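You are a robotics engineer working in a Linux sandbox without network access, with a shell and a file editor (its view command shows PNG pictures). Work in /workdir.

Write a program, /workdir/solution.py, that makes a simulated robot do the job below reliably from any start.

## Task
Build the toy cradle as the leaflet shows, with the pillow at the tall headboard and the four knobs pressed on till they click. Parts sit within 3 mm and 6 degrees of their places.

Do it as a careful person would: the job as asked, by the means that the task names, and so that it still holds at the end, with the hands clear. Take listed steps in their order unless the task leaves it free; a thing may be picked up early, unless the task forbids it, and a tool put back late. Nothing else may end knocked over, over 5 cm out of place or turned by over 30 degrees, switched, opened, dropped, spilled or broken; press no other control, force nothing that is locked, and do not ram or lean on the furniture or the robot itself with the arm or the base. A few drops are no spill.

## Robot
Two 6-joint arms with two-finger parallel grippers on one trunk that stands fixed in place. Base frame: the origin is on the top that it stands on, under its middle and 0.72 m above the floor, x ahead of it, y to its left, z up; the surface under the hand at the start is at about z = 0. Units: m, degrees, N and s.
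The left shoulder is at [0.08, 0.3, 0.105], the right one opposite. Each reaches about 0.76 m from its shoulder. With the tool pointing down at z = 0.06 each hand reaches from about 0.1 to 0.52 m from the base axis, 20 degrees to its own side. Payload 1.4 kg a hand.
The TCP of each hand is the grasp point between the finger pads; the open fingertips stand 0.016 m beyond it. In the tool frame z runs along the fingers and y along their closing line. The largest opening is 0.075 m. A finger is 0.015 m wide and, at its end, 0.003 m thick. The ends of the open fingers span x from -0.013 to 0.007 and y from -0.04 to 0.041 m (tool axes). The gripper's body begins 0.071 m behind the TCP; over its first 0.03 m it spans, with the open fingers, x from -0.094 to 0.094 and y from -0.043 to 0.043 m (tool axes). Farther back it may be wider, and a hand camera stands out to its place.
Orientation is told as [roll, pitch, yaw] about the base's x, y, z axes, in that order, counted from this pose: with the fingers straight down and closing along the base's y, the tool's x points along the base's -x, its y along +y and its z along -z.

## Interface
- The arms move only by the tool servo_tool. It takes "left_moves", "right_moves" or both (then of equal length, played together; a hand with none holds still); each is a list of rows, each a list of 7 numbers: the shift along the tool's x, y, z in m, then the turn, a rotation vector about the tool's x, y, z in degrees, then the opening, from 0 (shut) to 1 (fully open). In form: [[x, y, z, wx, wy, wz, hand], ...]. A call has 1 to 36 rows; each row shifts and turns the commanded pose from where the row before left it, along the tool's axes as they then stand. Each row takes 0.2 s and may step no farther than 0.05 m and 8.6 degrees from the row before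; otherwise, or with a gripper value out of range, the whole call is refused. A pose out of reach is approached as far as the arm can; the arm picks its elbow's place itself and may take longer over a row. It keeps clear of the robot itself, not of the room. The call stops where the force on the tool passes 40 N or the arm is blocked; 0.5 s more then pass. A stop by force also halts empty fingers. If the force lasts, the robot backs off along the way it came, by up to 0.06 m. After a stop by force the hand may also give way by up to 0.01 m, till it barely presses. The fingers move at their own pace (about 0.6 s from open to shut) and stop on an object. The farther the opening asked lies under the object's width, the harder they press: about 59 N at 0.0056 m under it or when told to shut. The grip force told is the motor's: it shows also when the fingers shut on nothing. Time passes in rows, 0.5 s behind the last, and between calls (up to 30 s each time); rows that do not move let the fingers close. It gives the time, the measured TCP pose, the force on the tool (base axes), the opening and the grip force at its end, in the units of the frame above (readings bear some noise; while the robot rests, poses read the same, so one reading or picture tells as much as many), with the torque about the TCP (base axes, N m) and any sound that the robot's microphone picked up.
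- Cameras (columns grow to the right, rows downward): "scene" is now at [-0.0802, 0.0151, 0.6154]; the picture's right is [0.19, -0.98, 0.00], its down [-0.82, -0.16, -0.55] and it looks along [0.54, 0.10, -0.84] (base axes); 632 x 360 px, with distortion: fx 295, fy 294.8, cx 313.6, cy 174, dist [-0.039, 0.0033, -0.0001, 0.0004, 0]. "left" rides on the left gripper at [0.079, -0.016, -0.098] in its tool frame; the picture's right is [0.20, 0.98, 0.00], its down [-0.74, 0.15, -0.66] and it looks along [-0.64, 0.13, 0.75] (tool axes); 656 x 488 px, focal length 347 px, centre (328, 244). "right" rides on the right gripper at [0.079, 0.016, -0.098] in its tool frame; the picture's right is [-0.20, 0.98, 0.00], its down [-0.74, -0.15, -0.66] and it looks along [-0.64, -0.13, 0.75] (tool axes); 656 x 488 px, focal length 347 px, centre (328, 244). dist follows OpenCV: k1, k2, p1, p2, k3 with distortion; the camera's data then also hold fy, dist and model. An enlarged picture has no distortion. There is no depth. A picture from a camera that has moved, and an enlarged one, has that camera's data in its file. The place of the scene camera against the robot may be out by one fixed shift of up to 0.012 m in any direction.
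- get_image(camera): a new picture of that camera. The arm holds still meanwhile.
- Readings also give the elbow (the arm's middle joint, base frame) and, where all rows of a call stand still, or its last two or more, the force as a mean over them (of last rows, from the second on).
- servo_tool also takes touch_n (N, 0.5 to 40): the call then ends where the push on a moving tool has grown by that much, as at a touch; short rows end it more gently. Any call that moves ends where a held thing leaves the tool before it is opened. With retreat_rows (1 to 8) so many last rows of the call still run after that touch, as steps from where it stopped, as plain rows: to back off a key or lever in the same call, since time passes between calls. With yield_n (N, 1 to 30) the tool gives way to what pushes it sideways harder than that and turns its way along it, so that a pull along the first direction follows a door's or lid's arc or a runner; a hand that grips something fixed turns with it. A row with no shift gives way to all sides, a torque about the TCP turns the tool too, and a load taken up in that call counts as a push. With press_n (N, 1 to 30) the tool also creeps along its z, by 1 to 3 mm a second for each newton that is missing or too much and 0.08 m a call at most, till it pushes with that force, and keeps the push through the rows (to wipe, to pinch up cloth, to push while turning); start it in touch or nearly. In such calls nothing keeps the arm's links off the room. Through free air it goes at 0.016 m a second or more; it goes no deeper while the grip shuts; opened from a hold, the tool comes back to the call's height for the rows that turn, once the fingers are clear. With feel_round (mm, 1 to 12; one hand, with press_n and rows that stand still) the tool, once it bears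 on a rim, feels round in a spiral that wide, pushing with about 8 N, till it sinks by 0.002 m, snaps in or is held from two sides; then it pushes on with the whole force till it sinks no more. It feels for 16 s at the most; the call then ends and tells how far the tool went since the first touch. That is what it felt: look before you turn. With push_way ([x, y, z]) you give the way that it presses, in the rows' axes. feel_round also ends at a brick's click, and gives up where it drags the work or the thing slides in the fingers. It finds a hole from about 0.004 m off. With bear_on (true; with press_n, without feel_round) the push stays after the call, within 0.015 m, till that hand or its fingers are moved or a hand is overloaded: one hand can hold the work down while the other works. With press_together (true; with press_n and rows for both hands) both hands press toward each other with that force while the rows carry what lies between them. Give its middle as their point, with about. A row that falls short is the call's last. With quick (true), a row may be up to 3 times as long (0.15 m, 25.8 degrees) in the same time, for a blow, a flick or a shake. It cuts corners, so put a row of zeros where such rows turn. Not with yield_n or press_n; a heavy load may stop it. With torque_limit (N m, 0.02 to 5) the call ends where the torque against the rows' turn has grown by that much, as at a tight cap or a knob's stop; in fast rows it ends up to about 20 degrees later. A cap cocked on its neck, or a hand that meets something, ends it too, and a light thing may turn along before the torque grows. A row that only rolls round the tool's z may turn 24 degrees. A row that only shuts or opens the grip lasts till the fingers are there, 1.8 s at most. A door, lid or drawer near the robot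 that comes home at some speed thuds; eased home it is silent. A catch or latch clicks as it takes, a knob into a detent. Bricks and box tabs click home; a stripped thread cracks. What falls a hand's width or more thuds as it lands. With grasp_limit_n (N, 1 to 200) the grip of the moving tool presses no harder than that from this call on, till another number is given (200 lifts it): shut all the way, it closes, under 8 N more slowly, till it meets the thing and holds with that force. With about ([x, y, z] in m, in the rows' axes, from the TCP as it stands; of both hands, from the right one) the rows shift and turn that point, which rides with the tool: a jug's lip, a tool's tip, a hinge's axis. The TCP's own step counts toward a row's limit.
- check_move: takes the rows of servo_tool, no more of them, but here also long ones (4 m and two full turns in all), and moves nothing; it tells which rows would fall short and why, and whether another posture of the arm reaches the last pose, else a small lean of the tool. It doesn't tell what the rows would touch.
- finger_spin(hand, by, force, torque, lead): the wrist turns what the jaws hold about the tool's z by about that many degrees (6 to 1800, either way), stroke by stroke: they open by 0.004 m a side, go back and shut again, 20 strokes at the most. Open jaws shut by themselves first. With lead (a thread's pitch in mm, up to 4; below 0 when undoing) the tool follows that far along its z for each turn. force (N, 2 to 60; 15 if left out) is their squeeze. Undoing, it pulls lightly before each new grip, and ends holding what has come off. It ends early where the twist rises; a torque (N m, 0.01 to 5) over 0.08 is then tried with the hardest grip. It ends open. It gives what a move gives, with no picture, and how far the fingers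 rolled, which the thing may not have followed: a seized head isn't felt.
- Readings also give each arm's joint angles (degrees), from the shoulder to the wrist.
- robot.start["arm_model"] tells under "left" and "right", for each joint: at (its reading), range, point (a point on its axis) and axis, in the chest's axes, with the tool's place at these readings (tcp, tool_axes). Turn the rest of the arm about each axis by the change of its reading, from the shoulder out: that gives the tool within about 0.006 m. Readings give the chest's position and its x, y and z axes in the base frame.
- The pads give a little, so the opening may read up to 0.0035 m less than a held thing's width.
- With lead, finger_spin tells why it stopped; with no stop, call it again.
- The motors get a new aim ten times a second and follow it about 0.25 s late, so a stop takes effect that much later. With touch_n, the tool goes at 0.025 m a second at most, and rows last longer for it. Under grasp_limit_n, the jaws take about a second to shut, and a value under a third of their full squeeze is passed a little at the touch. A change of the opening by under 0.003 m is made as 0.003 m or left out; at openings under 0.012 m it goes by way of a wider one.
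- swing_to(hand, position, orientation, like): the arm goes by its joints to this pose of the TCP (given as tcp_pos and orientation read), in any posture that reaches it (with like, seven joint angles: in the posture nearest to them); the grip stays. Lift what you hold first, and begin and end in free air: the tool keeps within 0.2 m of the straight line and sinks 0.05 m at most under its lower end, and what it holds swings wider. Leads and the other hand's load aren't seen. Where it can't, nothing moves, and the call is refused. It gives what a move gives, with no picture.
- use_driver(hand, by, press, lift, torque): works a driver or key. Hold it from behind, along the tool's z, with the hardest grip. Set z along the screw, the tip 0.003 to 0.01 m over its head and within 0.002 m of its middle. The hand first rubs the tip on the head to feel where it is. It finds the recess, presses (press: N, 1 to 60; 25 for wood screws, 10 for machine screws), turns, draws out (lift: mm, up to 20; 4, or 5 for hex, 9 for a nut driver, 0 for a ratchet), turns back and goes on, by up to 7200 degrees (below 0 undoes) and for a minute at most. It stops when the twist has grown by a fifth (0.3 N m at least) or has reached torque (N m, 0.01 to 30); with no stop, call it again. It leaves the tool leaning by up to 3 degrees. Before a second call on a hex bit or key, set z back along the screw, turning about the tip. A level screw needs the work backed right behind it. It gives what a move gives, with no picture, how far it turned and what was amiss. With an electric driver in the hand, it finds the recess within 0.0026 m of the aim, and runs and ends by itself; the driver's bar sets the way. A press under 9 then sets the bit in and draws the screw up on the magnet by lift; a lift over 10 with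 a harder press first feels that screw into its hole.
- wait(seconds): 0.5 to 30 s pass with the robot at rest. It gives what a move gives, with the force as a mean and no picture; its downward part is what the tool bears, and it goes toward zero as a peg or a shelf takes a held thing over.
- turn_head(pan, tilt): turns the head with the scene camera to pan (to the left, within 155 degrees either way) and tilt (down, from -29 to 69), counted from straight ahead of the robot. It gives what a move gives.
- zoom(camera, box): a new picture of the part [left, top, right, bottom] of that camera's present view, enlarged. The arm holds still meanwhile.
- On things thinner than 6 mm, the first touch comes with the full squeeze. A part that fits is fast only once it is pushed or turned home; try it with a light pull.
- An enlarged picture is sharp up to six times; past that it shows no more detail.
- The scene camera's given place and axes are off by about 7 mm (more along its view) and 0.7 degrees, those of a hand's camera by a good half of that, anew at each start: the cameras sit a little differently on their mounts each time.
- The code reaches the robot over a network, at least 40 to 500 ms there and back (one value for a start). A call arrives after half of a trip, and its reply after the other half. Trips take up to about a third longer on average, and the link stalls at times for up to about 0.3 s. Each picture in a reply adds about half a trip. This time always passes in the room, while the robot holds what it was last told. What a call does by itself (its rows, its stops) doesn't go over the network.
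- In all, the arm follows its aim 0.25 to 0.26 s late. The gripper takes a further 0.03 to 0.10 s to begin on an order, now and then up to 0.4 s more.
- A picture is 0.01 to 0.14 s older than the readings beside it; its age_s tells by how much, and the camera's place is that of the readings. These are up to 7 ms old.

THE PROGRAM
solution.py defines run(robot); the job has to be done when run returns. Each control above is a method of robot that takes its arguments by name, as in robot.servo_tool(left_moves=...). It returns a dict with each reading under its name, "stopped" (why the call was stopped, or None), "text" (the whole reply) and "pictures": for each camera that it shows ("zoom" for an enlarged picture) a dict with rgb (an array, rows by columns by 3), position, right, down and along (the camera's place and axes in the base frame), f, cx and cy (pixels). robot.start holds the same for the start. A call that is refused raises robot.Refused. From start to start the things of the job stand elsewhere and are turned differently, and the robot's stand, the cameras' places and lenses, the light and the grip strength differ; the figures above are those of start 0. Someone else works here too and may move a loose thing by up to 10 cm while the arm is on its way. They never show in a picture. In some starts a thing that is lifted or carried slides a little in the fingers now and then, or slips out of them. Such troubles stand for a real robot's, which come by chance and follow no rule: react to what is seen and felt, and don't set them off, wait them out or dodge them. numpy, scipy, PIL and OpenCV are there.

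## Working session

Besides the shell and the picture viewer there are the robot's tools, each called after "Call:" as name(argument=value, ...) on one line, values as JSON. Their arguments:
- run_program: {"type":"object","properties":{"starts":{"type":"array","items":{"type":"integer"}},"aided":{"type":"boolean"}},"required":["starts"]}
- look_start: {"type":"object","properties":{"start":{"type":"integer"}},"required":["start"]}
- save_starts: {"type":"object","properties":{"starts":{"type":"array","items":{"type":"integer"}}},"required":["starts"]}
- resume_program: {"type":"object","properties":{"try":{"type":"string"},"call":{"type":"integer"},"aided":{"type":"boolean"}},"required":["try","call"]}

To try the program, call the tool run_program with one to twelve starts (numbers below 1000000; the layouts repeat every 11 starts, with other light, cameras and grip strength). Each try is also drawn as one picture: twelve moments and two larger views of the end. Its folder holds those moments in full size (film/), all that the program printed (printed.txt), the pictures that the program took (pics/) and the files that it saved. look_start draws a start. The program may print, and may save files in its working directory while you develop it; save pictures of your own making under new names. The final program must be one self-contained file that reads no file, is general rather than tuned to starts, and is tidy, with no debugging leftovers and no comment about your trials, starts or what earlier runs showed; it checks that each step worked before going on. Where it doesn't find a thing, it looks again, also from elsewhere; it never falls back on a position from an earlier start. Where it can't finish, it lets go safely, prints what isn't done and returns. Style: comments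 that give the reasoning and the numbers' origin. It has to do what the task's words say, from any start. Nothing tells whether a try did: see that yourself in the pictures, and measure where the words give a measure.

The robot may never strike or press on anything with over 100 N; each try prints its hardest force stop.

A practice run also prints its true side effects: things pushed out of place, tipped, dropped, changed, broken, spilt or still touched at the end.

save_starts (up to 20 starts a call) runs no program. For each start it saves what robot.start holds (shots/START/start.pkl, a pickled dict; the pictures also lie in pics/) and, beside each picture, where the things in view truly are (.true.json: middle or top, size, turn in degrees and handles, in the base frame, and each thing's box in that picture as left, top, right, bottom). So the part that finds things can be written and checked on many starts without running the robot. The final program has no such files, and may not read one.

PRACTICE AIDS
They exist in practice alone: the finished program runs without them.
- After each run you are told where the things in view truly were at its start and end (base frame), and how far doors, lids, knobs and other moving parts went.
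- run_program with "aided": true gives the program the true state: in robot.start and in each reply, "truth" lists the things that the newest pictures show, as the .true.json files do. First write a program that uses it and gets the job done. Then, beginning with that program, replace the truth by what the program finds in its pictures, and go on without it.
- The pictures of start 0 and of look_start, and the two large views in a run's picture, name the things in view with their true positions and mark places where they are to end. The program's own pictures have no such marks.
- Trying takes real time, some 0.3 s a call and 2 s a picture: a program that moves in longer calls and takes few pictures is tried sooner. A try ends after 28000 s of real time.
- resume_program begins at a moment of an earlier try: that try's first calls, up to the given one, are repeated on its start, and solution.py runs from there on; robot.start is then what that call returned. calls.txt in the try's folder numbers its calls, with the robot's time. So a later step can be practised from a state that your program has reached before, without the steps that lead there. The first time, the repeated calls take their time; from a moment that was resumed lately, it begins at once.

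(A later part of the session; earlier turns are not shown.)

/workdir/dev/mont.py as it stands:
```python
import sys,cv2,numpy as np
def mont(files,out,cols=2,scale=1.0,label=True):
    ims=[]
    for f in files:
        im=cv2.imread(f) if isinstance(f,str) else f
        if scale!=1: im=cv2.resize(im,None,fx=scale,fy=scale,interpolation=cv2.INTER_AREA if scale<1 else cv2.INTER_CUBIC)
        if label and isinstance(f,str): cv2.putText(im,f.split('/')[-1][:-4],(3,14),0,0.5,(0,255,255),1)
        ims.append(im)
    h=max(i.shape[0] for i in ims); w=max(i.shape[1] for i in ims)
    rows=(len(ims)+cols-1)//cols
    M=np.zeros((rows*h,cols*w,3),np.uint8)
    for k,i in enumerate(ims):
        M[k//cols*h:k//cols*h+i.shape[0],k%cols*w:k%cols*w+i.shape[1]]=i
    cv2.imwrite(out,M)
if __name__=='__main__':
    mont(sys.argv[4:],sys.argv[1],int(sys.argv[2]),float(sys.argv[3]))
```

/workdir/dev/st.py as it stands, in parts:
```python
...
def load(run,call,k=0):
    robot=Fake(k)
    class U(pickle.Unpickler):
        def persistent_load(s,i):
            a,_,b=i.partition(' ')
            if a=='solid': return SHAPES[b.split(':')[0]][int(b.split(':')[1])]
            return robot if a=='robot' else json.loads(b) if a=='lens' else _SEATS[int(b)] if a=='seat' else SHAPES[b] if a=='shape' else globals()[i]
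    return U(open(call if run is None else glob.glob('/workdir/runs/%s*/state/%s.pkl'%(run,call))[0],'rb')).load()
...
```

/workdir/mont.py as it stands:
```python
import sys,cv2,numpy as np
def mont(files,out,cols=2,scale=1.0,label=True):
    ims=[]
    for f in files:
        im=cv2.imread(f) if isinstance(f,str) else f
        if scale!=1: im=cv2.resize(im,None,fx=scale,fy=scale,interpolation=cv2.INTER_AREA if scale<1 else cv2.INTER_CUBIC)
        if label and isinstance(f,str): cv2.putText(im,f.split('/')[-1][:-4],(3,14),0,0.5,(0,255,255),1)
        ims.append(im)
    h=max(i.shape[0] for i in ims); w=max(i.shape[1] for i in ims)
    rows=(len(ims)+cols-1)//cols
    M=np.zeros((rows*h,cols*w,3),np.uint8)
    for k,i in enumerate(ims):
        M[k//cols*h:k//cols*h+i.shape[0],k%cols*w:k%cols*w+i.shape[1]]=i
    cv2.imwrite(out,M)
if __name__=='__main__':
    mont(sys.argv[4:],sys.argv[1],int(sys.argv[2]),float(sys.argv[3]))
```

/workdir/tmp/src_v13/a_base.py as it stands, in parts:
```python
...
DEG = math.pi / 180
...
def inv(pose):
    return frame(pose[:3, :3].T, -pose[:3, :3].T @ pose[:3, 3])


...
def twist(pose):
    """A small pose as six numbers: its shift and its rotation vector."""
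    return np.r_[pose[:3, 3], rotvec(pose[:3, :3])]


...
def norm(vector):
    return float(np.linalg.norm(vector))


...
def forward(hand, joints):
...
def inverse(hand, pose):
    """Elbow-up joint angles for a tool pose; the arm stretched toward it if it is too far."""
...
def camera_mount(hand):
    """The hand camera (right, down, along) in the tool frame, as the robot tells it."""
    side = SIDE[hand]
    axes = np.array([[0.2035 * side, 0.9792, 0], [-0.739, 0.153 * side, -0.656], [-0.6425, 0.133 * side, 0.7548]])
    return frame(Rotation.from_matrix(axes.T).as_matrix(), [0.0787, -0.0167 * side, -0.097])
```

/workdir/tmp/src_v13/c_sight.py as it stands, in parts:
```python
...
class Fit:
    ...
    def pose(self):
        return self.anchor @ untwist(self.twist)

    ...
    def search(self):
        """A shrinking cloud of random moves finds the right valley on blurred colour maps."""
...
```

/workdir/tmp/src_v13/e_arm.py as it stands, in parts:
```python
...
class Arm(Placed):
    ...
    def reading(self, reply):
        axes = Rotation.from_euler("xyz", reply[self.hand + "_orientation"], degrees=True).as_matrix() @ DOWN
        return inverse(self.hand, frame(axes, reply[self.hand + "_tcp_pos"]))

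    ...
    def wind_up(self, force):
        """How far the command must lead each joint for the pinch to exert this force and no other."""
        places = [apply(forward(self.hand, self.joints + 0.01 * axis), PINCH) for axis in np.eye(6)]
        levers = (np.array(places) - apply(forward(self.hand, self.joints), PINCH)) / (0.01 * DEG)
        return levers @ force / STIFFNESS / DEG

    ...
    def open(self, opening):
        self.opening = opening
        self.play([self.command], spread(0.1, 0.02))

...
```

```bash
cd /workdir; cat > tmp/t17.py <<'E'
exec(open('/workdir/dev/off.py').read()); exec(open('/workdir/dev/st.py').read())
w=load('055_start64',550); arm=[a for a in w.arms if a.hand=='right'][0]
arm.joints=arm.reading({'right_orientation':[-0.3,-40.8,51.4],'right_tcp_pos':[.4193,.1053,.1376]}); print(arm.joints)
iad=w.floor.pose()[:3,:3]*-np.r_[-1,-1,1]
for F in (14,16,18,20):
    d=arm.wind_up(iad@np.r_[.08*F,.14*F,F]); t=twist(inv(forward('right',arm.joints))@forward('right',arm.joints+d)); print(F,d,'mm %.1f deg %.1f'%(norm(t[:3])*1e3,norm(t[3:])/DEG))
E
python3 tmp/t17.py; python3 - <<'E'
import re,glob
rows=[]
for f in sorted(glob.glob('/workdir/runs/0[2345]*/log.txt')):
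    last=None;tilt=None;hand=None
    for l in open(f):
        m=re.search(r'PICK knob (\w+) cost [\d.]+ tilt (-?\d+)',l)
        if m: hand,tilt=m.group(1),int(m.group(2))
        m=re.search(r'press \[(.*?)\] pinch \[(.*?)\]',l)
        if m: last=(-float(m.group(1).split()[2]),[float(x) for x in m.group(2).split()])
        if last and ('heard: snap' in l or 'servo_tool stopped' in l):
            p=last[1]; r=((p[0]-80)**2+(p[1]-(300 if hand=='left' else -300))**2)**.5
            rows.append((abs(tilt),last[0],round(r),'BLOCK' if 'servo_tool stopped' in l else 'snap',f.split('/')[-2])); last=None
import collections
by=collections.defaultdict(list)
for r in rows: by[r[0]].append(r)
for t in sorted(by): print(t,len(by[t]),[(r[1],r[2],r[3]) for r in sorted(by[t],key=lambda r:-r[1])[:7]])
print(collections.Counter(r[1] for r in rows if r[3]=='snap').most_common())
E
sed -n 113,208p src/g_plan.py
```

```text
[48.07 33.81 64.58 40.85 88.13 -2.52]
14 [-0.06  5.24  4.12 13.13  0.36  0.  ] mm 111.5 deg 22.5
16 [-0.07  5.99  4.71 15.    0.41  0.  ] mm 126.2 deg 25.7
18 [-0.07  6.74  5.3  16.88  0.46  0.  ] mm 140.5 deg 28.9
20 [-0.08  7.49  5.89 18.76  0.51  0.01] mm 154.4 deg 32.1
10 3 [(24.0, 370, 'snap'), (20.0, 209, 'snap'), (18.0, 211, 'snap')]
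20 87 [(34.0, 419, 'snap'), (30.0, 451, 'snap'), (28.0, 267, 'snap'), (28.0, 204, 'snap'), (26.0, 244, 'snap'), (26.0, 396, 'snap'), (26.0, 276, 'snap')]
30 31 [(44.01, 120, 'BLOCK'), (28.0, 453, 'snap'), (26.0, 453, 'snap'), (24.0, 470, 'snap'), (24.0, 457, 'snap'), (22.0, 381, 'snap'), (22.0, 366, 'snap')]
40 5 [(20.0, 535, 'snap'), (14.0, 529, 'snap'), (14.0, 535, 'snap'), (14.0, 526, 'snap'), (10.0, 530, 'snap')]
70 5 [(14.0, 380, 'BLOCK'), (14.0, 379, 'BLOCK'), (14.0, 380, 'BLOCK'), (14.0, 380, 'BLOCK'), (14.0, 380, 'BLOCK')]
[(14.0, 23), (20.0, 21), (18.0, 17), (16.0, 14), (24.0, 12), (22.0, 11), (12.0, 11), (26.0, 9), (28.0, 3), (10.0, 2), (34.0, 1), (30.0, 1)]
class Station:
    """One end of a move: the poses that a part may have there, each with a cost, among the other things."""

    def __init__(self, planner, thing, pose, placing):
        self.planner, self.thing, self.pose, self.placing, self.known = planner, thing, pose, placing, {}
        # The fingers can't follow the mattress all the way down between the spindles.
        drops = range(0, 32, 4) if placing and thing.kind == "mattress" else (0,)
        self.poses = [(drop / 20, shift(z=drop * MM) @ pose @ frame(rz(spin)))
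                      for spin in SPINS[thing.kind] for drop in drops]
        self.obstacles = planner.obstacles(thing)
        near = planner.part_points(but=[thing])
        near = near[np.linalg.norm(near[:, :2] - pose[:2, 3], axis=1) < 0.16]
        own = Body(SHAPES[thing.kind], pose).corners()[:, 2]
        self.rise = max(near[:, 2].max(initial=CLUTTER), own.max()) + 0.025 - own.min()

    def options(self, arm, grip):
        """The costs that are quick to reckon. Stood up with the camera above it, a part would hide its own foot."""
        poses = [pose @ grip.hold for _, pose in self.poses]
        return sorted((cost + strain(arm, pose) + self.planner.wariness(arm, pose)
                       + 9 * (self.placing and pose[2, 0] > 0.7), k)
                      for k, ((cost, _), pose) in enumerate(zip(self.poses, poses)))

    def bound(self, arm, grip):
        return self.options(arm, grip)[0][0]

    def crowding(self, arm, grip, pose):
        """Costs for stooping, and for coming near anything on the way down to a pose."""
        part, opening = Body(SHAPES[self.thing.kind], inv(grip.hold)), grip.parting if self.placing else grip.opening
        hand = gripper(np.eye(4), opening)
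        yield stooping(pose, opening)
        path = column(arm, pose, self.rise)
        poses = [arm.pose_at(joints) for joints in path]
        yield nearness(self.obstacles.gap(hand, poses, 6 * MM), MM, 6 * MM)
        # The robot refuses poses that come within about 8 mm of its own foot, upper arm or mast.
        gaps = [Obstacles(links(arm.hand, path[k])[:2] + [MAST]).gap(hand, [poses[k]], 0.02) for k in (0, -1)]
        yield nearness(min(gaps), 0.01, 0.02)
        if not self.placing:
            yield nearness(Obstacles([part.moved(pose)]).gap(hand, poses, 4 * MM), MM, 4 * MM)
        free = [above for above in poses if above[2, 3] > pose[2, 3] + ENTRY[self.thing.kind] + 6 * MM]
        yield nearness(self.obstacles.gap([part], free, 5 * MM), MM, 5 * MM)

    def best(self, arm, grip):
        """The least cost of this arm and grip here, and the part's pose that has it."""
        if (arm, grip) not in self.known:
            best = (math.inf, None)
            for cost, k in self.options(arm, grip):
                pose = self.poses[k][1]
                # These are slow to reckon, so they are added only while the pose may still be the best.
                costs = self.crowding(arm, grip, pose @ grip.hold)
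                while cost < best[0]:
                    more = next(costs, None)
                    best, cost = ((cost, pose), cost) if more is None else (best, cost + more)
            self.known[arm, grip] = best
        return self.known[arm, grip]

    def ways(self, grips):
        """Every arm with every one of these grips that can be used here, as (cost, arm, grip), the best first."""
        return ranked((grip.cost + self.best(arm, grip)[0], arm, grip) for arm in self.planner.arms for grip in grips)


class Move:
    """A part's way from one station to another in one hand; its cost is infinite if there is none."""

    def __init__(self, source, target):
        self.source, self.target, self.cost = source, target, math.inf
        ways = [(grip.cost, arm, grip) for arm in source.planner.arms for grip in GRIPS[source.thing.kind]]
        bounds = [cost + source.bound(arm, grip) + target.bound(arm, grip) for cost, arm, grip in ways]
        for k in np.argsort(bounds):
            cost, arm, grip = ways[k]
            if bounds[k] < self.cost and cost + source.best(arm, grip)[0] < self.cost:
                cost += source.best(arm, grip)[0] + target.best(arm, grip)[0]
                if cost < self.cost:
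                    self.cost, self.arm, self.grip = cost, arm, grip


class Planner(World):
    def __init__(self, robot):
        super().__init__(robot)
        self.tried = []

    def wariness(self, arm, pose):
        """A cost for poses like those already tried for the seat at hand, so that other ways get their turn."""
        changes = [twist(inv(pose) @ before) for other, before in self.tried if other is arm]
        return sum(0.8 * math.exp(-(norm(change[:3]) / 0.03) ** 2 - (norm(change[3:]) / (20 * DEG)) ** 2)
                   for change in changes)

    def part_points(self, but):
        return skin([thing.body() for thing in self.things if thing.kind != "leaflet" and thing not in but])

    def obstacles(self, thing):
        """All but the thing and the arms, of which only the feet count, as the other arm makes way."""
        return Obstacles(self.bodies([thing, *self.arms]) + [links(arm.hand, arm.joints)[0] for arm in self.arms])

    def in_hand(self, arm):
        return next((thing for thing in self.things if thing.parent is arm), None)
```

```bash
cd /workdir; grep -c "didn't click" runs/0[2345]*/log.txt | grep -v ":0"; cat > tmp/t18.py <<'E'
exec(open('/workdir/dev/off.py').read()); exec(open('/workdir/dev/st.py').read())
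import re
w=load('055_start64',550); rows=[]
for f in sorted(glob.glob('/workdir/runs/0[2345]*/log.txt')):
    last=None; run=f.split('/')[-2]; fit=None
    for l in open(f):
        m=re.search(r'#(\d+) (left|right) sees (knob|floor)',l)
        if m: fit=m.groups()
        m=re.search(r'press \[(.*?)\] pinch',l)
        if m: last=np.array([float(x) for x in m.group(1).split()])
        if last is not None and ('heard: snap' in l or 'servo_tool stopped' in l):
            try:
                class U(pickle.Unpickler):
                    def persistent_load(s,i): return None
                    def find_class(s,m,n): return super().find_class(m,n)
                d=load(None,'/workdir/runs/%s/fits/%03d.pkl'%(run,int(fit[0])))
            except Exception as e: last=None; continue
            arm=[a for a in w.arms if a.hand==fit[1]][0]; arm.joints=inverse(arm.hand,d['pose']@inv(camera_mount(arm.hand)))
            lead=arm.wind_up(last); t=twist(inv(forward(arm.hand,arm.joints))@forward(arm.hand,arm.joints+lead))
            rows.append((round(float(np.abs(lead).max()),1),round(norm(t[:3])*1e3),round(norm(t[3:])/DEG),float(-last[2]),'BLOCK' if 'stopped' in l and 'blocked' in l else 'ok',run)); last=None
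rows.sort(reverse=True); print(len(rows)); [print(r) for r in rows[:18]]; print(np.percentile([r[0] for r in rows],[50,75,90]))
E
python3 tmp/t18.py
```

```text
runs/030_start23/log.txt:1
123
(14.9, 115, 23, 14.0, 'BLOCK', '030_start26')
(14.8, 115, 23, 14.0, 'BLOCK', '030_start26')
(14.8, 115, 23, 14.0, 'BLOCK', '030_start26')
(14.8, 115, 23, 14.0, 'BLOCK', '030_start26')
(14.6, 114, 22, 14.0, 'BLOCK', '030_start26')
(13.1, 110, 22, 14.0, 'ok', '056_start64')
(12.7, 131, 25, 20.0, 'ok', '048_start30')
(12.6, 95, 25, 26.0, 'ok', '051_start51')
(12.4, 120, 26, 24.0, 'ok', '028_start31')
(12.4, 118, 28, 30.0, 'ok', '045_start32')
(12.2, 113, 25, 22.0, 'ok', '030_start24')
(11.6, 103, 25, 24.0, 'ok', '050_start32')
(11.5, 116, 25, 24.0, 'ok', '030_start26')
(11.3, 103, 20, 14.0, 'ok', '028_start31')
(11.0, 107, 23, 22.0, 'ok', '048_start30')
(11.0, 103, 20, 14.0, 'ok', '045_start34')
(11.0, 102, 23, 20.0, 'ok', '051_start52')
(10.6, 90, 20, 16.0, 'ok', '056_start64')
[ 5.6   7.9  11.46]
```

```bash
cd /workdir; md5sum solution.py tmp/solution_v13.py; ls src; ls dev; wc -l src/*.py; ls tmp | tail -30
```

```text
db01c33c8bb2bd5a739f73f165b1741c  solution.py
db01c33c8bb2bd5a739f73f165b1741c  tmp/solution_v13.py
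a_base.py
b_shapes.py
c_sight.py
d_belief.py
e_arm.py
f_world.py
g_plan.py
h_job.py
__pycache__
an1.py
an2.py
an3.py
an4.py
an5.py
an6.py
an7.py
dv.py
ed.py
hook.py
hook2.py
inject.json
inject.py
kin.py
mont.py
nudge.py
off.py
plot.py
refine.py
st.py
t1.py
t2.py
t3.py
t4.py
t5.py
t6.py
t7.py
t8.py
t9.py
t_all.py
t_cast.py
t_cast2.py
t_col.py
t_mat.py
t_mat2.py
t_mat3.py
t_plan.py
t_plan2.py
t_rel.py
t_seek.py
x_least.py
x_mat.py
x_shake.py
x_shots.py
x_stroke.py
x_survey.py
   161 src/a_base.py
   205 src/b_shapes.py
   298 src/c_sight.py
   154 src/d_belief.py
   167 src/e_arm.py
   261 src/f_world.py
   296 src/g_plan.py
   684 src/h_job.py
  2226 total
src_v10
src_v11
src_v12
src_v13
src_v2
src_v3
src_v4
src_v5
src_v6
src_v7
src_v8
src_v9
t1.py
t10.py
t11.py
t12.py
t13.py
t14.py
t15.py
t16.py
t17.py
t18.py
t2.py
t3.py
t4.py
t5.py
t6.py
t7.py
t8.py
t9.py
```

```bash
cd /workdir; cat src/h_job.py
```

```text
# ---------------------------------------------------------------- the job

class Seat:
    def __init__(self, kind, x, y, z):
        self.kind, self.pose = kind, shift(x * MM, y * MM, z * MM)


# The leaflet's steps 2 to 6: each part's place on the cradle's floor, in mm.
STEPS = [[Seat("headboard", 84, 0, 36)], [Seat("footboard", -84, 0, 36)],
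         [Seat("spindle", x, y, 36) for x in (-28, 28) for y in (-45, 45)],
         [Seat("mattress", 0, 0, 36)],
         [Seat("rail", 0, y, 102) for y in (-45, 45)],
         [Seat("knob", x, y, 112) for x in (-84, 84) for y in (-45, 45)]]
# Doubts about a part just gripped (tool axes), and about one just let fall.
GRIPPED = spread([0.7, 0.15, 0.7], [0.3, 1, 0.5])
LET_FALL = spread([4, 3, 0.1], [0.1, 0.1, 3])
HOVER = 7 * MM
# Let fall between the spindles, the mattress lands this much toward its pillow.
LANDS = 1.2 * MM
# A part sits when it is within this share of what the task allows; the rest is for the error of looking.
SITS = 0.75
# Among the parts the joints turn by at most this many degrees a row, which is about 20 mm a second.
CREEP = 1.0


def key_points(kind):
    """The points of a part that have to meet their places."""
    return np.array({"headboard": [[0, -45, -11], [0, 45, -11]], "footboard": [[0, -45, -11], [0, 45, -11]],
                     "spindle": [[0, 0, -11]], "mattress": [[-40, 0, 0], [40, 0, 0]],
                     "rail": [[-84, 0, 0], [84, 0, 0]], "knob": [[0, 0, 0]]}[kind]) * MM


def differs(thing, before, now, mm, degrees):
    """Whether two poses of a thing lie farther apart than this; a turned part may spin as it likes."""
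    change = twist(inv(before) @ now)
    return norm(change[:3]) > mm * MM or norm(change[3:] * [1, 1, thing.kind not in TURNED]) > degrees * DEG


def as_held(thing):
    return Grip(inv(thing.local()), thing.grip.width, 0, thing.grip.opening, thing.grip.force)


def lose(thing):
    """Gives up what was known of a thing's place, so that it is sought anew."""
    thing.found, thing.strayed, thing.seat, thing.solids = False, thing.kind in GRIPS, None, SHAPES[thing.kind]
    thing.lost_at = thing.pose()
    thing.put(None, thing.lost_at, JUST_SPOTTED)
    return Setback("the " + thing.kind + " isn't where it was")


class Builder(Planner):
    def __init__(self, robot):
        super().__init__(robot)
        # Counts for the seat at hand: setbacks with the present grip, misses of the seat, strokes on the mattress.
        self.fumbles = self.misses = self.strokes = 0
        self.floor = self.add("floor")
        # One peg gives some 20 marks, and could as well be matched to a drawing in the leaflet behind it.
        self.floor.least_marks = 50
        self.add("leaflet")
        self.add("leaflet")
        holder = self.add("holder")
        for kind, x, y in IN_HOLDER:
            self.add(kind, holder, shift(x * MM, y * MM, 16 * MM), IN_ITS_HOLE)
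        for kind in ON_TABLE:
            self.add(kind)

    # ---- getting about and looking

    def travel(self, arm, goal):
        arm.glide(self.route(arm, goal))

    def park(self, *arms):
        """Out to the side, where an arm hides nothing and isn't in the other's way; with a load, over the table."""
        for arm in arms:
            goal = stance(arm, 65, 0.26, 0.15, 20) if self.in_hand(arm) else stance(arm, 100, 0.38, 0.2, 20)
            if np.abs(goal - arm.joints).max() > 10:
                self.travel(arm, goal)

    def other(self, arm):
        return self.arms[arm is self.arms[0]]

    def look(self, cameras, things, matches=None):
        """Updates (thing, wider doubts) pairs from some cameras, the nearest first; gives each one's best match.

        Once a thing has matched well, here or in earlier `matches`, a poorer view is no reason to doubt its place.
        """
        matches = list(matches or [None] * len(things))
        for camera in cameras:
            shot = camera.whole() if camera.parent else self.close_up(camera, *[thing for thing, _ in things])
            for k, (thing, doubts) in enumerate(things):
                match = self.see(shot, camera, thing, doubts if (matches[k] or 0) < 0.85 else ())
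                matches[k] = matches[k] if match is None else max(match, matches[k] or 0)
        return matches

    def calibrate(self, arm, landmark):
        """Finds a thing whose place is known in a hand's picture; as far as the two disagree, the arm is to blame."""
        shot = arm.camera.whole()
        for blame in (0, 0.5, 1):
            self.belief.loosen(arm.hand, blame * arm.CALIBRATION)
            fit = self.measure(shot, arm.camera, landmark)
            if len(fit.marks) < landmark.least_marks:
                if blame:
                    break
            elif fit.score() > 0.8 and fit.surprise < 3:
                self.accept(fit, arm.camera, landmark)
                return True
        return False

    def overview(self, camera):
        """A whole picture. Known things in it show how far the camera is off, so none is taken for a new one."""
        shot = camera.whole()
        for known in self.things:
            if known.parent is None and known.kind != "leaflet":
                self.see(shot, camera, known)
        return shot

    def find(self, things):
        """Looks for these things from the head, then also from each hand at several bearings."""
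        for arm, bearing in [(None, 0)] + [(arm, bearing) for bearing in (65, 15, -40) for arm in self.arms[::-1]]:
            self.park(*[other for other in self.arms if other is not arm])
            if arm:
                self.travel(arm, stance(arm, bearing, 0.19, 0.16, 0))
            for camera in [self.scene] + ([arm.camera] if arm else []):
                overview = self.overview(camera)
                things = [thing for thing in things
                          if not self.seek(camera, overview, thing) and thing.kind != "leaflet"]
                if not things:
                    return

    def inspect(self, thing):
        """Seeks a part afresh from the nearer hand, then measures it from the head; one view tells distance poorly."""
        place = thing.body().corners().mean(0)
        arm = min(self.arms, key=lambda arm: norm(place - arm_base(arm.hand)))
        bearing = np.clip(SIDE[arm.hand] * heading(place - arm_base(arm.hand)), -130, 130)

        def squint(joints):
            seen = apply(inv(arm.pose_at(joints) @ arm.camera.local()), place)
            return norm(seen[:2]) / seen[2] if seen[2] > 0 else math.inf

        self.park(self.other(arm))
        stances = [stance(arm, bearing, radius, 0.19, tilt) for radius, tilt in ((0.19, 0), (0.28, 15), (0.38, 30))]
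        self.travel(arm, min(stances, key=squint))
        lose(thing)
        if self.seek(arm.camera, self.overview(arm.camera), thing):
            self.park(arm)
            self.look([self.scene], [(thing, (ROCKED, ASKEW))])

    def survey(self):
        self.turn_head(0, 55)
        for arm in self.arms:
            # The fingers in its own picture tell how the camera sits on the hand.
            self.see(arm.camera.whole(), arm.camera, arm)
            arm.glide(column(arm, arm.pose(), 0.05)[1:] + [stance(arm, 0, 0.28, 0.24, 25)])
        self.find([thing for thing in self.sought if not thing.found])

    # ---- fine positioning

    def home_in(self, arm, goal, points, height, tolerance, look):
        """Settles and looks till the shoulder alone would bring some points of the tool down to their goal.

        `goal` gives the tool's pose from what is known at the time. Returns the height left to sink.
        Each settling scatters anew, by over a millimetre at long reach, so the tolerance widens with each try.
        """
        for tolerance in np.minimum(tolerance + 0.12 * MM * np.arange(12), tolerance + 0.8 * MM):
            arm.settle(arm.raised(arm.aim(goal()), height))
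            look()
            wanted, left = apply(goal(), points), 0.0
            for _ in range(3):
                miss = apply(arm.pose_at(arm.raised(arm.joints, -left)), points) - wanted
                left += miss[:, 2].mean()
            if np.linalg.norm(miss[:, :2], axis=1).max() < tolerance:
                break
        return left

    def descend(self, arm, pose, height):
        """Centres on the column over a pose, then goes down it to some height above the pose."""
        above = shift(z=height) @ pose
        rise = arm.pose()[2, 3] - above[2, 3]
        if rise > 0:
            path = column(arm, pose, rise + height)
            arm.settle(path[-1])
            arm.glide([joints for joints in path[-2::-1] if arm.pose_at(joints)[2, 3] > above[2, 3] + 3 * MM]
                      + [arm.raised(arm.aim(pose), height) if height < 2 * HOVER else arm.aim(above)], CREEP)

    def ascend(self, arm):
        """Goes straight up to where the hand came down from."""
        rise = arm.ceiling - arm.pose()[2, 3]
        if rise > 3 * MM:
            arm.glide(column(arm, arm.pose(), rise)[1:], CREEP)
        arm.ceiling = 0.0

    def approach(self, arm, pose, rise, landmark):
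        """Goes to some height over a pose, and sees whether the thing there has stayed in its place meanwhile.

        The hand's camera alone couldn't tell a thing that someone has moved from an error of the arm in this
        posture. So the head's camera looks first; if the hand's then disagrees, the arm is to blame.
        """
        self.park(self.other(arm))
        self.travel(arm, column(arm, pose, rise)[-1])
        arm.ceiling = pose[2, 3] + rise
        self.tried.append((arm, pose))
        if landmark and self.look([self.scene], [(landmark, (NUDGED, SHOVED))])[0]:
            self.calibrate(arm, landmark)

    # ---- taking a part

    def seize(self, source, arm, grip):
        thing = source.thing
        planned, base = thing.pose(), thing.parent or thing
        hold = inv(planned) @ source.best(arm, grip)[1] @ grip.hold
        doubts = (NUDGED, SHOVED, ROCKED, ASKEW) if base.strayed or base.lies() else (NUDGED, SHOVED)

        def goal():
            return thing.pose() @ hold

        def look(misses=(0, None)):
            seen = self.look([arm.camera], [(base, doubts)])[0]
            if seen in misses:
                misled, setback = base.strayed, lose(base)
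                if misled:
                    # The head's camera would only make the same mistake again.
                    self.seek(arm.camera, self.overview(arm.camera), base)
                raise setback
            if differs(thing, planned, thing.pose(), 12, 8):
                raise Setback("the " + thing.kind + " has moved")
            return seen

        tips = np.array([[0, side * grip.opening / 4, FINGERTIP] for side in (-1, 1)])
        clear = thing.body().corners()[:, 2].max() + 8 * MM - apply(goal(), tips)[:, 2].min()
        arm.opening = grip.opening
        self.approach(arm, planned @ hold, source.rise, base)
        # From high up a part may lie at the picture's edge, and further down behind a finger.
        seen = look(misses=())
        if not seen:
            self.descend(arm, goal(), (source.rise + clear) / 2)
            seen = look(misses=(0,))
        self.descend(arm, goal(), clear)
        arm.settle(arm.joints)
        look(misses=(0,) if seen else (0, None))
        self.descend(arm, goal(), HOVER)
        arm.lower(self.home_in(arm, goal, tips, HOVER, 0.9 * MM, look))
        base.loosen(NUDGED * (base is not thing))
        self.grasp(arm, thing, grip, hold)

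    def pick(self, source, arm, grip):
        self.seize(source, arm, grip)
        self.ascend(arm)
        self.check_hold(arm, source.thing)

    def grasp(self, arm, thing, grip, hold):
        """Shuts the fingers. They centre and square the part; along the pads it stays where it was."""
        off = twist(shift(*-PINCH) @ inv(arm.pose()) @ thing.pose() @ hold @ shift(*PINCH)) * [1, 0, 1, 0, 1, 0]
        arm.shut(grip.force)
        if not grip.holds(arm.width):
            arm.open(grip.opening)
            thing.loosen(NUDGED)
            raise Setback("the fingers didn't close on the " + thing.kind)
        thing.put(arm, shift(*PINCH) @ untwist(off) @ shift(*-PINCH) @ inv(hold), GRIPPED)
        thing.grip, self.fumbles, self.misses, self.strokes = grip, 0, 0, 0
        if grip.force == GENTLE:
            # The whole foam shrinks along the closing line, toward the fingers.
            scale, pinch = 1 - np.abs(hold[:3, 1]) * (1 - arm.width / grip.width), apply(hold, PINCH)
            thing.solids = [Solid((pinch + (solid.corners - pinch) * scale) / MM, solid.colour)
                            for solid in thing.solids]

    def check_hold(self, arm, thing):
        if not thing.grip.holds(arm.width):
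            raise lose(thing)
        if not self.look([arm.camera, self.scene], [(thing, (SLID, 2.5 * SLID, 4 * SLID))])[0]:
            raise Setback("the " + thing.kind + " isn't seen in the hand")

    # ---- putting a part down

    def carry(self, arm, thing, pose, landmark=None):
        """Takes the held part over a pose; gives the turn or height at which it is best put there."""
        target = Station(self, thing, pose, True)
        cost, chosen = target.best(arm, as_held(thing))
        if cost == math.inf:
            raise Setback("the " + thing.kind + " can't be placed as it is held")
        self.approach(arm, chosen @ inv(thing.local()), target.rise - (chosen[2, 3] - pose[2, 3]), landmark)
        return inv(pose) @ chosen

    def release(self, arm, thing, parent, local, doubt):
        arm.open(thing.grip.parting)
        thing.solids = SHAPES[thing.kind]
        thing.put(parent, local, doubt)
        self.ascend(arm)

    def set_down(self, arm, thing, spot):
        """Puts the held part on the table."""
        pose = spot @ frame(self.carry(arm, thing, spot)[:3, :3])

        def goal():
            return pose @ inv(thing.local())

        def look():
            self.look([arm.camera], [(thing, (SLID, 2.5 * SLID))])

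        look()
        self.descend(arm, goal(), 2 * HOVER)
        points = apply(thing.local(), key_points(thing.kind))
        arm.lower(self.home_in(arm, goal, points, 1.5 * HOVER, 2 * MM, look) + MM)
        thing.haunts.append((None, pose))
        self.release(arm, thing, None, pose, NUDGED)
        if not self.look([arm.camera, self.scene], [(thing, (SHOVED,))])[0]:
            raise lose(thing)

    def put_aside(self, thing, targets=()):
        """Frees the hand of a part, if possible where it can be taken on to one of the targets."""
        self.park(*self.arms)
        spot = self.stopover(thing, [(0, thing.parent, as_held(thing))], targets, self.scene.whole())[3]
        if spot is None:
            raise Setback("the " + thing.kind + " can't be put down")
        self.set_down(thing.parent, thing, spot)

    def fit_in(self, arm, thing, seat):
        """Brings the held part into its seat on the floor, lets go and sees whether it sits."""
        floor, kind, planned, held = self.floor, thing.kind, self.floor.pose(), thing.local()
< truncated lines 319-384 >
... self.check_seat(arm, thing, seat)

    def sink(self, arm, goal, height):
        """Goes straight down to the seat and a little beyond, rocking the joints so that none sticks.

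        A rail may hang on the peg of a leaning spindle; small shifts to all sides then let it find the hole.
        """
        for left in np.linspace(height(), -1.5 * MM, 2 + int(height() / (3 * MM)))[1:]:
            arm.shake(arm.aim(goal(left)), [0.9, 0.9])
        for turn in range(0, 360, 90):
            if height() > 3 * MM:
                arm.shake(arm.aim(shift(*rz(turn) @ [3 * MM, 0, 0]) @ goal(-1.5 * MM)), [1.2, 1.2, 1.0, 1.0])
        if height() > 4 * MM:
            raise Setback("a part sticks above its seat")

    def press(self, arm, thing, seat, clicks):
        """Pushes a knob on, ever harder till it clicks, which tells more than a picture would, and lets go.

        The knobs stand beyond the rockers' flat soles, so a plumb push would rock the cradle and shake the
        mattress. This one slants to meet the table 10 mm farther in along the cradle and 18 mm across it. Play and
        flex let the hand drift in by 4 mm; more means sliding, a drift back means rocking, and it steers against both.
        """
        rest, start = arm.joints + arm.sag, apply(arm.pose(), PINCH)
        inward_and_down = self.floor.pose()[:3, :3] * -np.r_[np.sign(seat.pose[:2, 3]), 1]
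        slant, steering, deepest = np.array([0.08, 0.14]), np.zeros(2), np.zeros(2)
        for force in range(6, 46, 2):
            if arm.clicks > clicks:
                break
            arm.play([rest + arm.wind_up(inward_and_down @ np.r_[slant * force + steering, force])] * 2)
            drift = (apply(arm.pose(), PINCH) - start) @ inward_and_down[:, :2]
            deepest = np.clip(drift, deepest, 4 * MM)
            steering += 0.2 / MM * (deepest - drift)
        arm.play(list(np.linspace(arm.command, rest, 8)[1:]))
        if arm.clicks == clicks:
            raise Setback("the knob didn't click")
        arm.relax()
        self.take(thing, seat)
        self.release(arm, thing, self.floor, seat.pose, IN_ITS_HOLE)
        self.floor.loosen(NUDGED)

    def press_anew(self, thing, seat):
        """Takes hold of a knob that sits loose on its peg, and presses it on."""
        source = Station(self, thing, thing.pose(), False)
        ways = source.ways([grip for grip in GRIPS["knob"] if grip.from_above()])
        if not ways:
            raise Setback("the knob can't be reached from above")
        _, arm, grip = ways[0]
        clicks = arm.clicks
        self.seize(source, arm, grip)
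        self.press(arm, thing, seat, clicks)

    def stroke(self, thing, seat):
        """Slides the mattress home under the fingertips, as they can't grip it in the cradle.

        They press lightly, so that the cradle stays put, and go 3 mm farther, as the foam springs back by that.
        """
        way = self.floor.pose()[:3, :3] @ ((seat.pose - thing.local())[:3, 3] * [1, 1, 0])
        way *= min(norm(way) + 3 * MM, 13 * MM) / max(norm(way), MM)
        _, arm, grip = self.stroking(thing, self.floor.pose() @ seat.pose, way)
        self.strokes += 1
        if not arm:
            raise Setback("the mattress can't be reached")

        def goal():
            return shift(*-way / 2) @ self.floor.pose() @ seat.pose @ grip.hold

        def look():
            if not self.look([arm.camera], [(self.floor, (NUDGED,))])[0] and not self.calibrate(arm, self.floor):
                raise Setback("the cradle isn't seen from the hand")

        arm.opening = grip.opening
        self.approach(arm, goal(), 0.11, self.floor)
        look()
        self.descend(arm, goal(), HOVER)
        arm.lower(self.home_in(arm, goal, np.array([[0, 0, FINGERTIP]]), HOVER, MM, look))
        rest, end, force = arm.joints, apply(arm.pose(), PINCH) + way - [0, 0, MM], np.array([0, 0, -3.5])
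        for _ in range(12):
            arm.shake(rest + arm.wind_up(force), [0.8, 0.8])
            left = end - apply(arm.pose(), PINCH)
            if left @ way < 0.3 * MM * norm(way):
                break
            force = np.clip(force + 0.2 / MM * left, -6, [6, 6, -3])
        arm.relax()
        self.ascend(arm)
        thing.put(self.floor, seat.pose, LET_FALL)
        self.check_seat(arm, thing, seat)

    def misfit(self, thing, seat):
        """How far a part lies from its seat, as a share of the 3 mm and 6 degrees allowed."""
        offs = [twist(inv(seat.pose @ frame(rz(spin))) @ thing.local()) for spin in SPINS[thing.kind]]
        turns = [1, 1, thing.kind not in TURNED]
        return min(max(norm(off[:3]) / (3 * MM), norm(off[3:] * turns) / (6 * DEG)) for off in offs)

    def allowance(self, thing):
        """The misfit at which a part sits. The mattress is the hardest to measure, and a stroke may not better it."""
        return (0.62, 0.62, SITS, SITS, 0.9, 0.9, 1.2)[self.strokes] if thing.kind == "mattress" else SITS

    def check_seat(self, arm, thing, seat):
        """A doubtful part gets a second look with the arm out of the way.

        So does the mattress, whose shaded sides would let it pass for askew; that is tried only if it isn't seen flat.
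        """
        floor, mattress = (self.floor, (NUDGED, SHOVED)), thing.kind == "mattress"
        pair = [floor, (thing, () if mattress else (ASKEW,))]
        seen = self.look([arm.camera, self.scene], pair)[1]
        if not seen or mattress or self.misfit(thing, seat) > 0.6:
            self.park(arm)
            thing.loosen(LET_FALL * mattress)
            seen = (self.look([self.scene], pair)[1]
                    or self.look([self.scene], [floor, (thing, (ASKEW, 2 * ASKEW))])[1] or seen)
        if not seen:
            raise lose(thing)
        if thing.kind == "knob" or self.misfit(thing, seat) > self.allowance(thing):
            raise Setback("the " + thing.kind + " doesn't sit right")
        self.take(thing, seat)

    def take(self, thing, seat):
        """Counts a part as built in. Pegs hold it more exactly than any picture tells."""
        thing.seat = seat
        if thing.kind != "mattress":
            spin = heading((inv(seat.pose) @ thing.local())[:3, 0])
            thing.put(self.floor, seat.pose @ frame(rz(180 * round(spin / 180))), IN_ITS_HOLE)

    # ---- the whole

    def open_seats(self, step):
        """A step's free seats, the farthest first, so that none is reached over."""
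        taken = [thing.seat for thing in self.sought]
        return sorted((seat for seat in step if seat not in taken),
                      key=lambda seat: -norm((self.floor.pose() @ seat.pose)[:2, 3]))

    def targets(self, thing, seats):
        return [Station(self, thing, self.floor.pose() @ seat.pose, True) for seat in seats]

    def moves(self, things, seats):
        return [Move(Station(self, thing, thing.pose(), False), target)
                for thing in things for target in self.targets(thing, seats)]

    def choose_head_end(self):
        """The floor's ends are alike, so the headboard goes where boards and mattress are best got in."""

        def effort(step, most):
            return min([most] + [move.cost for move in self.moves(self.of_kind(step[0].kind), step)])

        costs = []
        for _ in range(2):
            self.floor.put(None, self.floor.pose() @ frame(rz(180)), NUDGED)
            # The mattress is easily laid down for another grip, which caps its cost.
            costs.append(effort(STEPS[0], 50) + effort(STEPS[1], 50) + effort(STEPS[3], 8))
        if costs[0] < costs[1]:
            self.floor.put(None, self.floor.pose() @ frame(rz(180)), NUDGED)

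    def deliver(self, thing, seats):
        """Fits a held part into the first seat that it can reach as it is held; failing that, it needs a new grip."""
        arm, grip, targets = thing.parent, as_held(thing), self.targets(thing, seats)
        seat = next((seat for seat, target in zip(seats, targets) if target.best(arm, grip)[0] < math.inf), None)
        self.fumbles += 1
        if seat and self.fumbles < 6 and self.misses < 8:
            self.fit_in(arm, thing, seat)
        else:
            self.put_aside(thing, targets)

    def fetch(self, things, seats):
        """Picks up the one of these parts that is easiest to bring, if need be to put it down for another grip."""
        moves = self.moves(things, seats)
        move = min(moves, key=lambda move: move.cost)
        source = move.source
        if move.cost > (20 if source.thing.parent else 5):
            self.park(*self.arms)
            targets = [other.target for other in moves if other.source.thing is source.thing]
            ways = source.ways(GRIPS[source.thing.kind])
            cost, arm, grip, spot = self.stopover(source.thing, ways, targets, self.scene.whole())
            if cost + 2 < move.cost:
                self.pick(source, arm, grip)
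                self.set_down(arm, source.thing, spot)
                return True
        if move.cost < math.inf:
            self.pick(source, move.arm, move.grip)
            self.deliver(source.thing, [seats[moves.index(move) % len(seats)]])
        return move.cost < math.inf

    def advance(self, step):
        """Does the next thing toward filling a seat of this step."""
        kind = step[0].kind
        needed = [thing for thing in self.sought if not thing.found and thing.kind in ("floor", "holder", kind)]
        if needed:
            self.find(needed)
        if not self.floor.found:
            raise DeadEnd("the cradle's floor isn't to be seen")
        seats, spare = self.open_seats(step), [thing for thing in self.of_kind(kind) if not thing.seat]
        for thing in spare:
            if thing.held():
                with contextlib.suppress(Setback):
                    self.check_hold(thing.parent, thing)
                return self.deliver(thing, seats) if thing.held() else None
            if thing.parent is self.floor:
                seat = min(seats, key=lambda seat: self.misfit(thing, seat))
                if kind == "knob" and self.misfit(thing, seat) < 1.7:
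                    return self.press_anew(thing, seat)
                if self.misfit(thing, seat) <= self.allowance(thing):
                    return self.take(thing, seat)
                if kind == "mattress" and self.misfit(thing, seat) < 4 and self.strokes < 6:
                    return self.stroke(thing, seat)
        # A part on its side needs the most room, so it goes first, to whichever seat suits it.
        lying, standing = [thing for thing in spare if thing.lies()], [thing for thing in spare if not thing.lies()]
        if not any(things and places and self.fetch(things, places)
                   for things, places in ((lying, seats), (standing, seats[:1]), (standing, seats[1:]))):
            for thing in spare:
                if thing.strayed:
                    self.inspect(thing)
            raise DeadEnd("there is no way to bring the " + kind if spare else "no " + kind + " is to be seen")

    def back_off(self):
        """After a setback: notes what the hands no longer hold, and lifts them clear."""
        for arm in self.arms:
            arm.relax()
            thing = self.in_hand(arm)
            if thing and not thing.grip.holds(arm.width):
                lose(thing)
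            if not self.in_hand(arm) and not arm.opening and arm.width > 3 * MM:
                # Whatever is caught in the fingers is let go here, or it might later fall beyond the table's edge.
                arm.open(arm.width + 18 * MM)
            self.ascend(arm)

    def persist(self, task, done, tries):
        """Repeats a task till something is done; gives the last trouble if it never is, or at the third dead end."""
        trouble, dead_ends = "it took too many tries", 0
        for _ in range(tries):
            try:
                task()
                if done():
                    return None
            except (Setback, self.robot.Refused) as setback:
                trouble, dead_ends = str(setback), dead_ends + isinstance(setback, DeadEnd)
                with contextlib.suppress(Setback, self.robot.Refused):
                    self.back_off()
                if dead_ends == 3:
                    break
        return trouble

    def assemble(self):
        """Fills the seats in the leaflet's order; gives the trouble that stopped it, if any."""
        for step in STEPS:
            while self.open_seats(step):
                count, self.tried, self.misses, self.strokes = len(self.open_seats(step)), [], 0, 0
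                trouble = self.persist(lambda: self.advance(step), lambda: len(self.open_seats(step)) < count, 20)
                if trouble:
                    return trouble
        return None

    def recheck_mattress(self):
        """The mattress lies loose. If later steps have shaken it nearly out of place, its seat opens again."""
        thing = self.of_kind("mattress")[0]
        before = thing.local()
        thing.loosen(LET_FALL)
        self.look([self.scene], [(self.floor, (NUDGED, SHOVED)), (thing, ())])
        if differs(thing, before, thing.local(), 1.2, 2) and self.misfit(thing, thing.seat) > 0.85:
            thing.seat = None
        return thing.seat is not None

    def withdraw(self):
        for thing in self.things:
            if thing.held():
                self.put_aside(thing)
        self.park(*self.arms)

    def audit(self):
        """A last close look at each part, with the arms away; names those that are missing or out of place."""
        faults = [seat.kind + " not fitted" for step in STEPS for seat in self.open_seats(step)]
        built = [thing for thing in self.things if thing.seat]
        if built:
            self.look([self.scene], [(self.floor, (NUDGED, SHOVED))])
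        for thing in built:
            thing.loosen(spread(0.7, 1))
            seen = self.look([self.scene], [(thing, ())])[0]
            # Other parts may be hidden, but the knobs are on top and have to be seen.
            if seen == 0 or not seen and thing.kind == "knob" or self.misfit(thing, thing.seat) > 1:
                faults.append(thing.kind + " seems out of place")
        return faults

    def finish(self, trouble=None):
        for _ in range(3):
            trouble = trouble or self.assemble()
            self.persist(self.withdraw, lambda: True, 4)
            if trouble or self.recheck_mattress():
                break
        faults = self.audit()
        if faults:
            print("Not done: " + ", ".join(faults) + ("; " + trouble if trouble else ""))
        else:
            print("The cradle is built.")

    def build(self):
        trouble = self.persist(self.survey, lambda: self.floor.found, 3)
        if not trouble:
            self.choose_head_end()
        self.finish(trouble and "the cradle's floor wasn't found")


def run(robot):
    Builder(robot).build()
```

```bash
cd /workdir; sed -n 314,390p src/h_job.py
```

```text
        self.set_down(thing.parent, thing, spot)

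    def fit_in(self, arm, thing, seat):
        """Brings the held part into its seat on the floor, lets go and sees whether it sits."""
        floor, kind, planned, held = self.floor, thing.kind, self.floor.pose(), thing.local()
        turn = self.carry(arm, thing, planned @ seat.pose, floor)
        place = shift(x=-LANDS * (kind == "mattress")) @ seat.pose @ turn

        def goal(height=ENTRY[kind]):
            # After a miss, the aim moves out along a spiral that covers 2 mm around in ten tries.
            aside = rz(137.5 * self.misses) @ [0.7 * MM * math.sqrt(self.misses % 10), 0, 0]
            return floor.pose() @ shift(*aside[:2], height) @ place @ inv(thing.local())

        def height():
            return (inv(floor.pose() @ place) @ thing.pose())[2, 3]

        def look(aiming=True):
            if not thing.grip.holds(arm.width):
                raise lose(thing)
            pairs = [(floor, (NUDGED, SHOVED)), (thing, (SLID, 2.5 * SLID))]
            near = self.look([arm.camera], pairs)
            floor_seen, part_seen = self.look([self.scene], pairs, near)
            if not floor_seen:
                raise lose(floor)
            if differs(floor, planned, floor.pose(), 12, 6):
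                raise Setback("the cradle has moved")
            # The way down was only checked for the part as it was held then.
            if part_seen == 0 or differs(thing, held, thing.local(), 5, 4):
                raise Setback("the " + kind + " has slid in the fingers")
            # Only the hand's own camera tells where the hand is; a chance match explains half of an outline at most.
            aligned = (near[0] or 0) > 0.65 or self.calibrate(arm, floor)
            if aiming and not aligned:
                raise Setback("the cradle isn't seen from the hand")
            return aligned

        if not look(aiming=False):
            # From high up the cradle may lie at the picture's edge.
            self.descend(arm, goal(), (height() - ENTRY[kind] + HOVER) / 2)
            look(aiming=False)
        points = apply(thing.local(), key_points(kind))
        thing.haunts = [haunt for haunt in thing.haunts if haunt[0] is not floor] + [(floor, seat.pose)]
        if kind == "mattress":
            arm.settle(column(arm, goal(), height())[-1])
            look(aiming=False)
            self.descend(arm, goal(), HOVER)
            arm.lower(self.home_in(arm, goal, points, HOVER, 0.8 * MM, look))
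            self.release(arm, thing, floor, seat.pose, LET_FALL)
        else:
            self.descend(arm, goal(), 1.5 * HOVER)
            for _ in range(4):
                clicks = arm.clicks
                arm.lower(self.home_in(arm, goal, points, HOVER, 0.5 * MM, look) + 5 * MM)
                if height() > ENTRY[kind] - 3 * MM:
                    # A peg may stick on its chamfer, as friction keeps the joints from giving way. Rocking frees them.
                    arm.shake(arm.aim(goal(ENTRY[kind] - 5 * MM)), [0.9] * 6)
                if height() < ENTRY[kind] - 3 * MM:
                    break
                arm.glide([arm.raised(arm.joints, 1.5 * HOVER)])
                floor.loosen(NUDGED)
                thing.loosen(2 * GRIPPED)
                self.misses += 1
            else:
                raise Setback("the " + kind + " didn't find its seat")
            self.sink(arm, goal, height)
            # The wrist is too weak to press a knob that is held from the side; that one gets a new grip on its peg.
            if kind == "knob" and thing.grip.from_above():
                return self.press(arm, thing, seat, clicks)
            arm.relax()
            self.release(arm, thing, floor, seat.pose @ frame(turn[:3, :3]), LET_GO)
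        floor.loosen(NUDGED)
        return self.check_seat(arm, thing, seat)

    def sink(self, arm, goal, height):
        """Goes straight down to the seat and a little beyond, rocking the joints so that none sticks.

        A rail may hang on the peg of a leaning spindle; small shifts to all sides then let it find the hole.
        """
```

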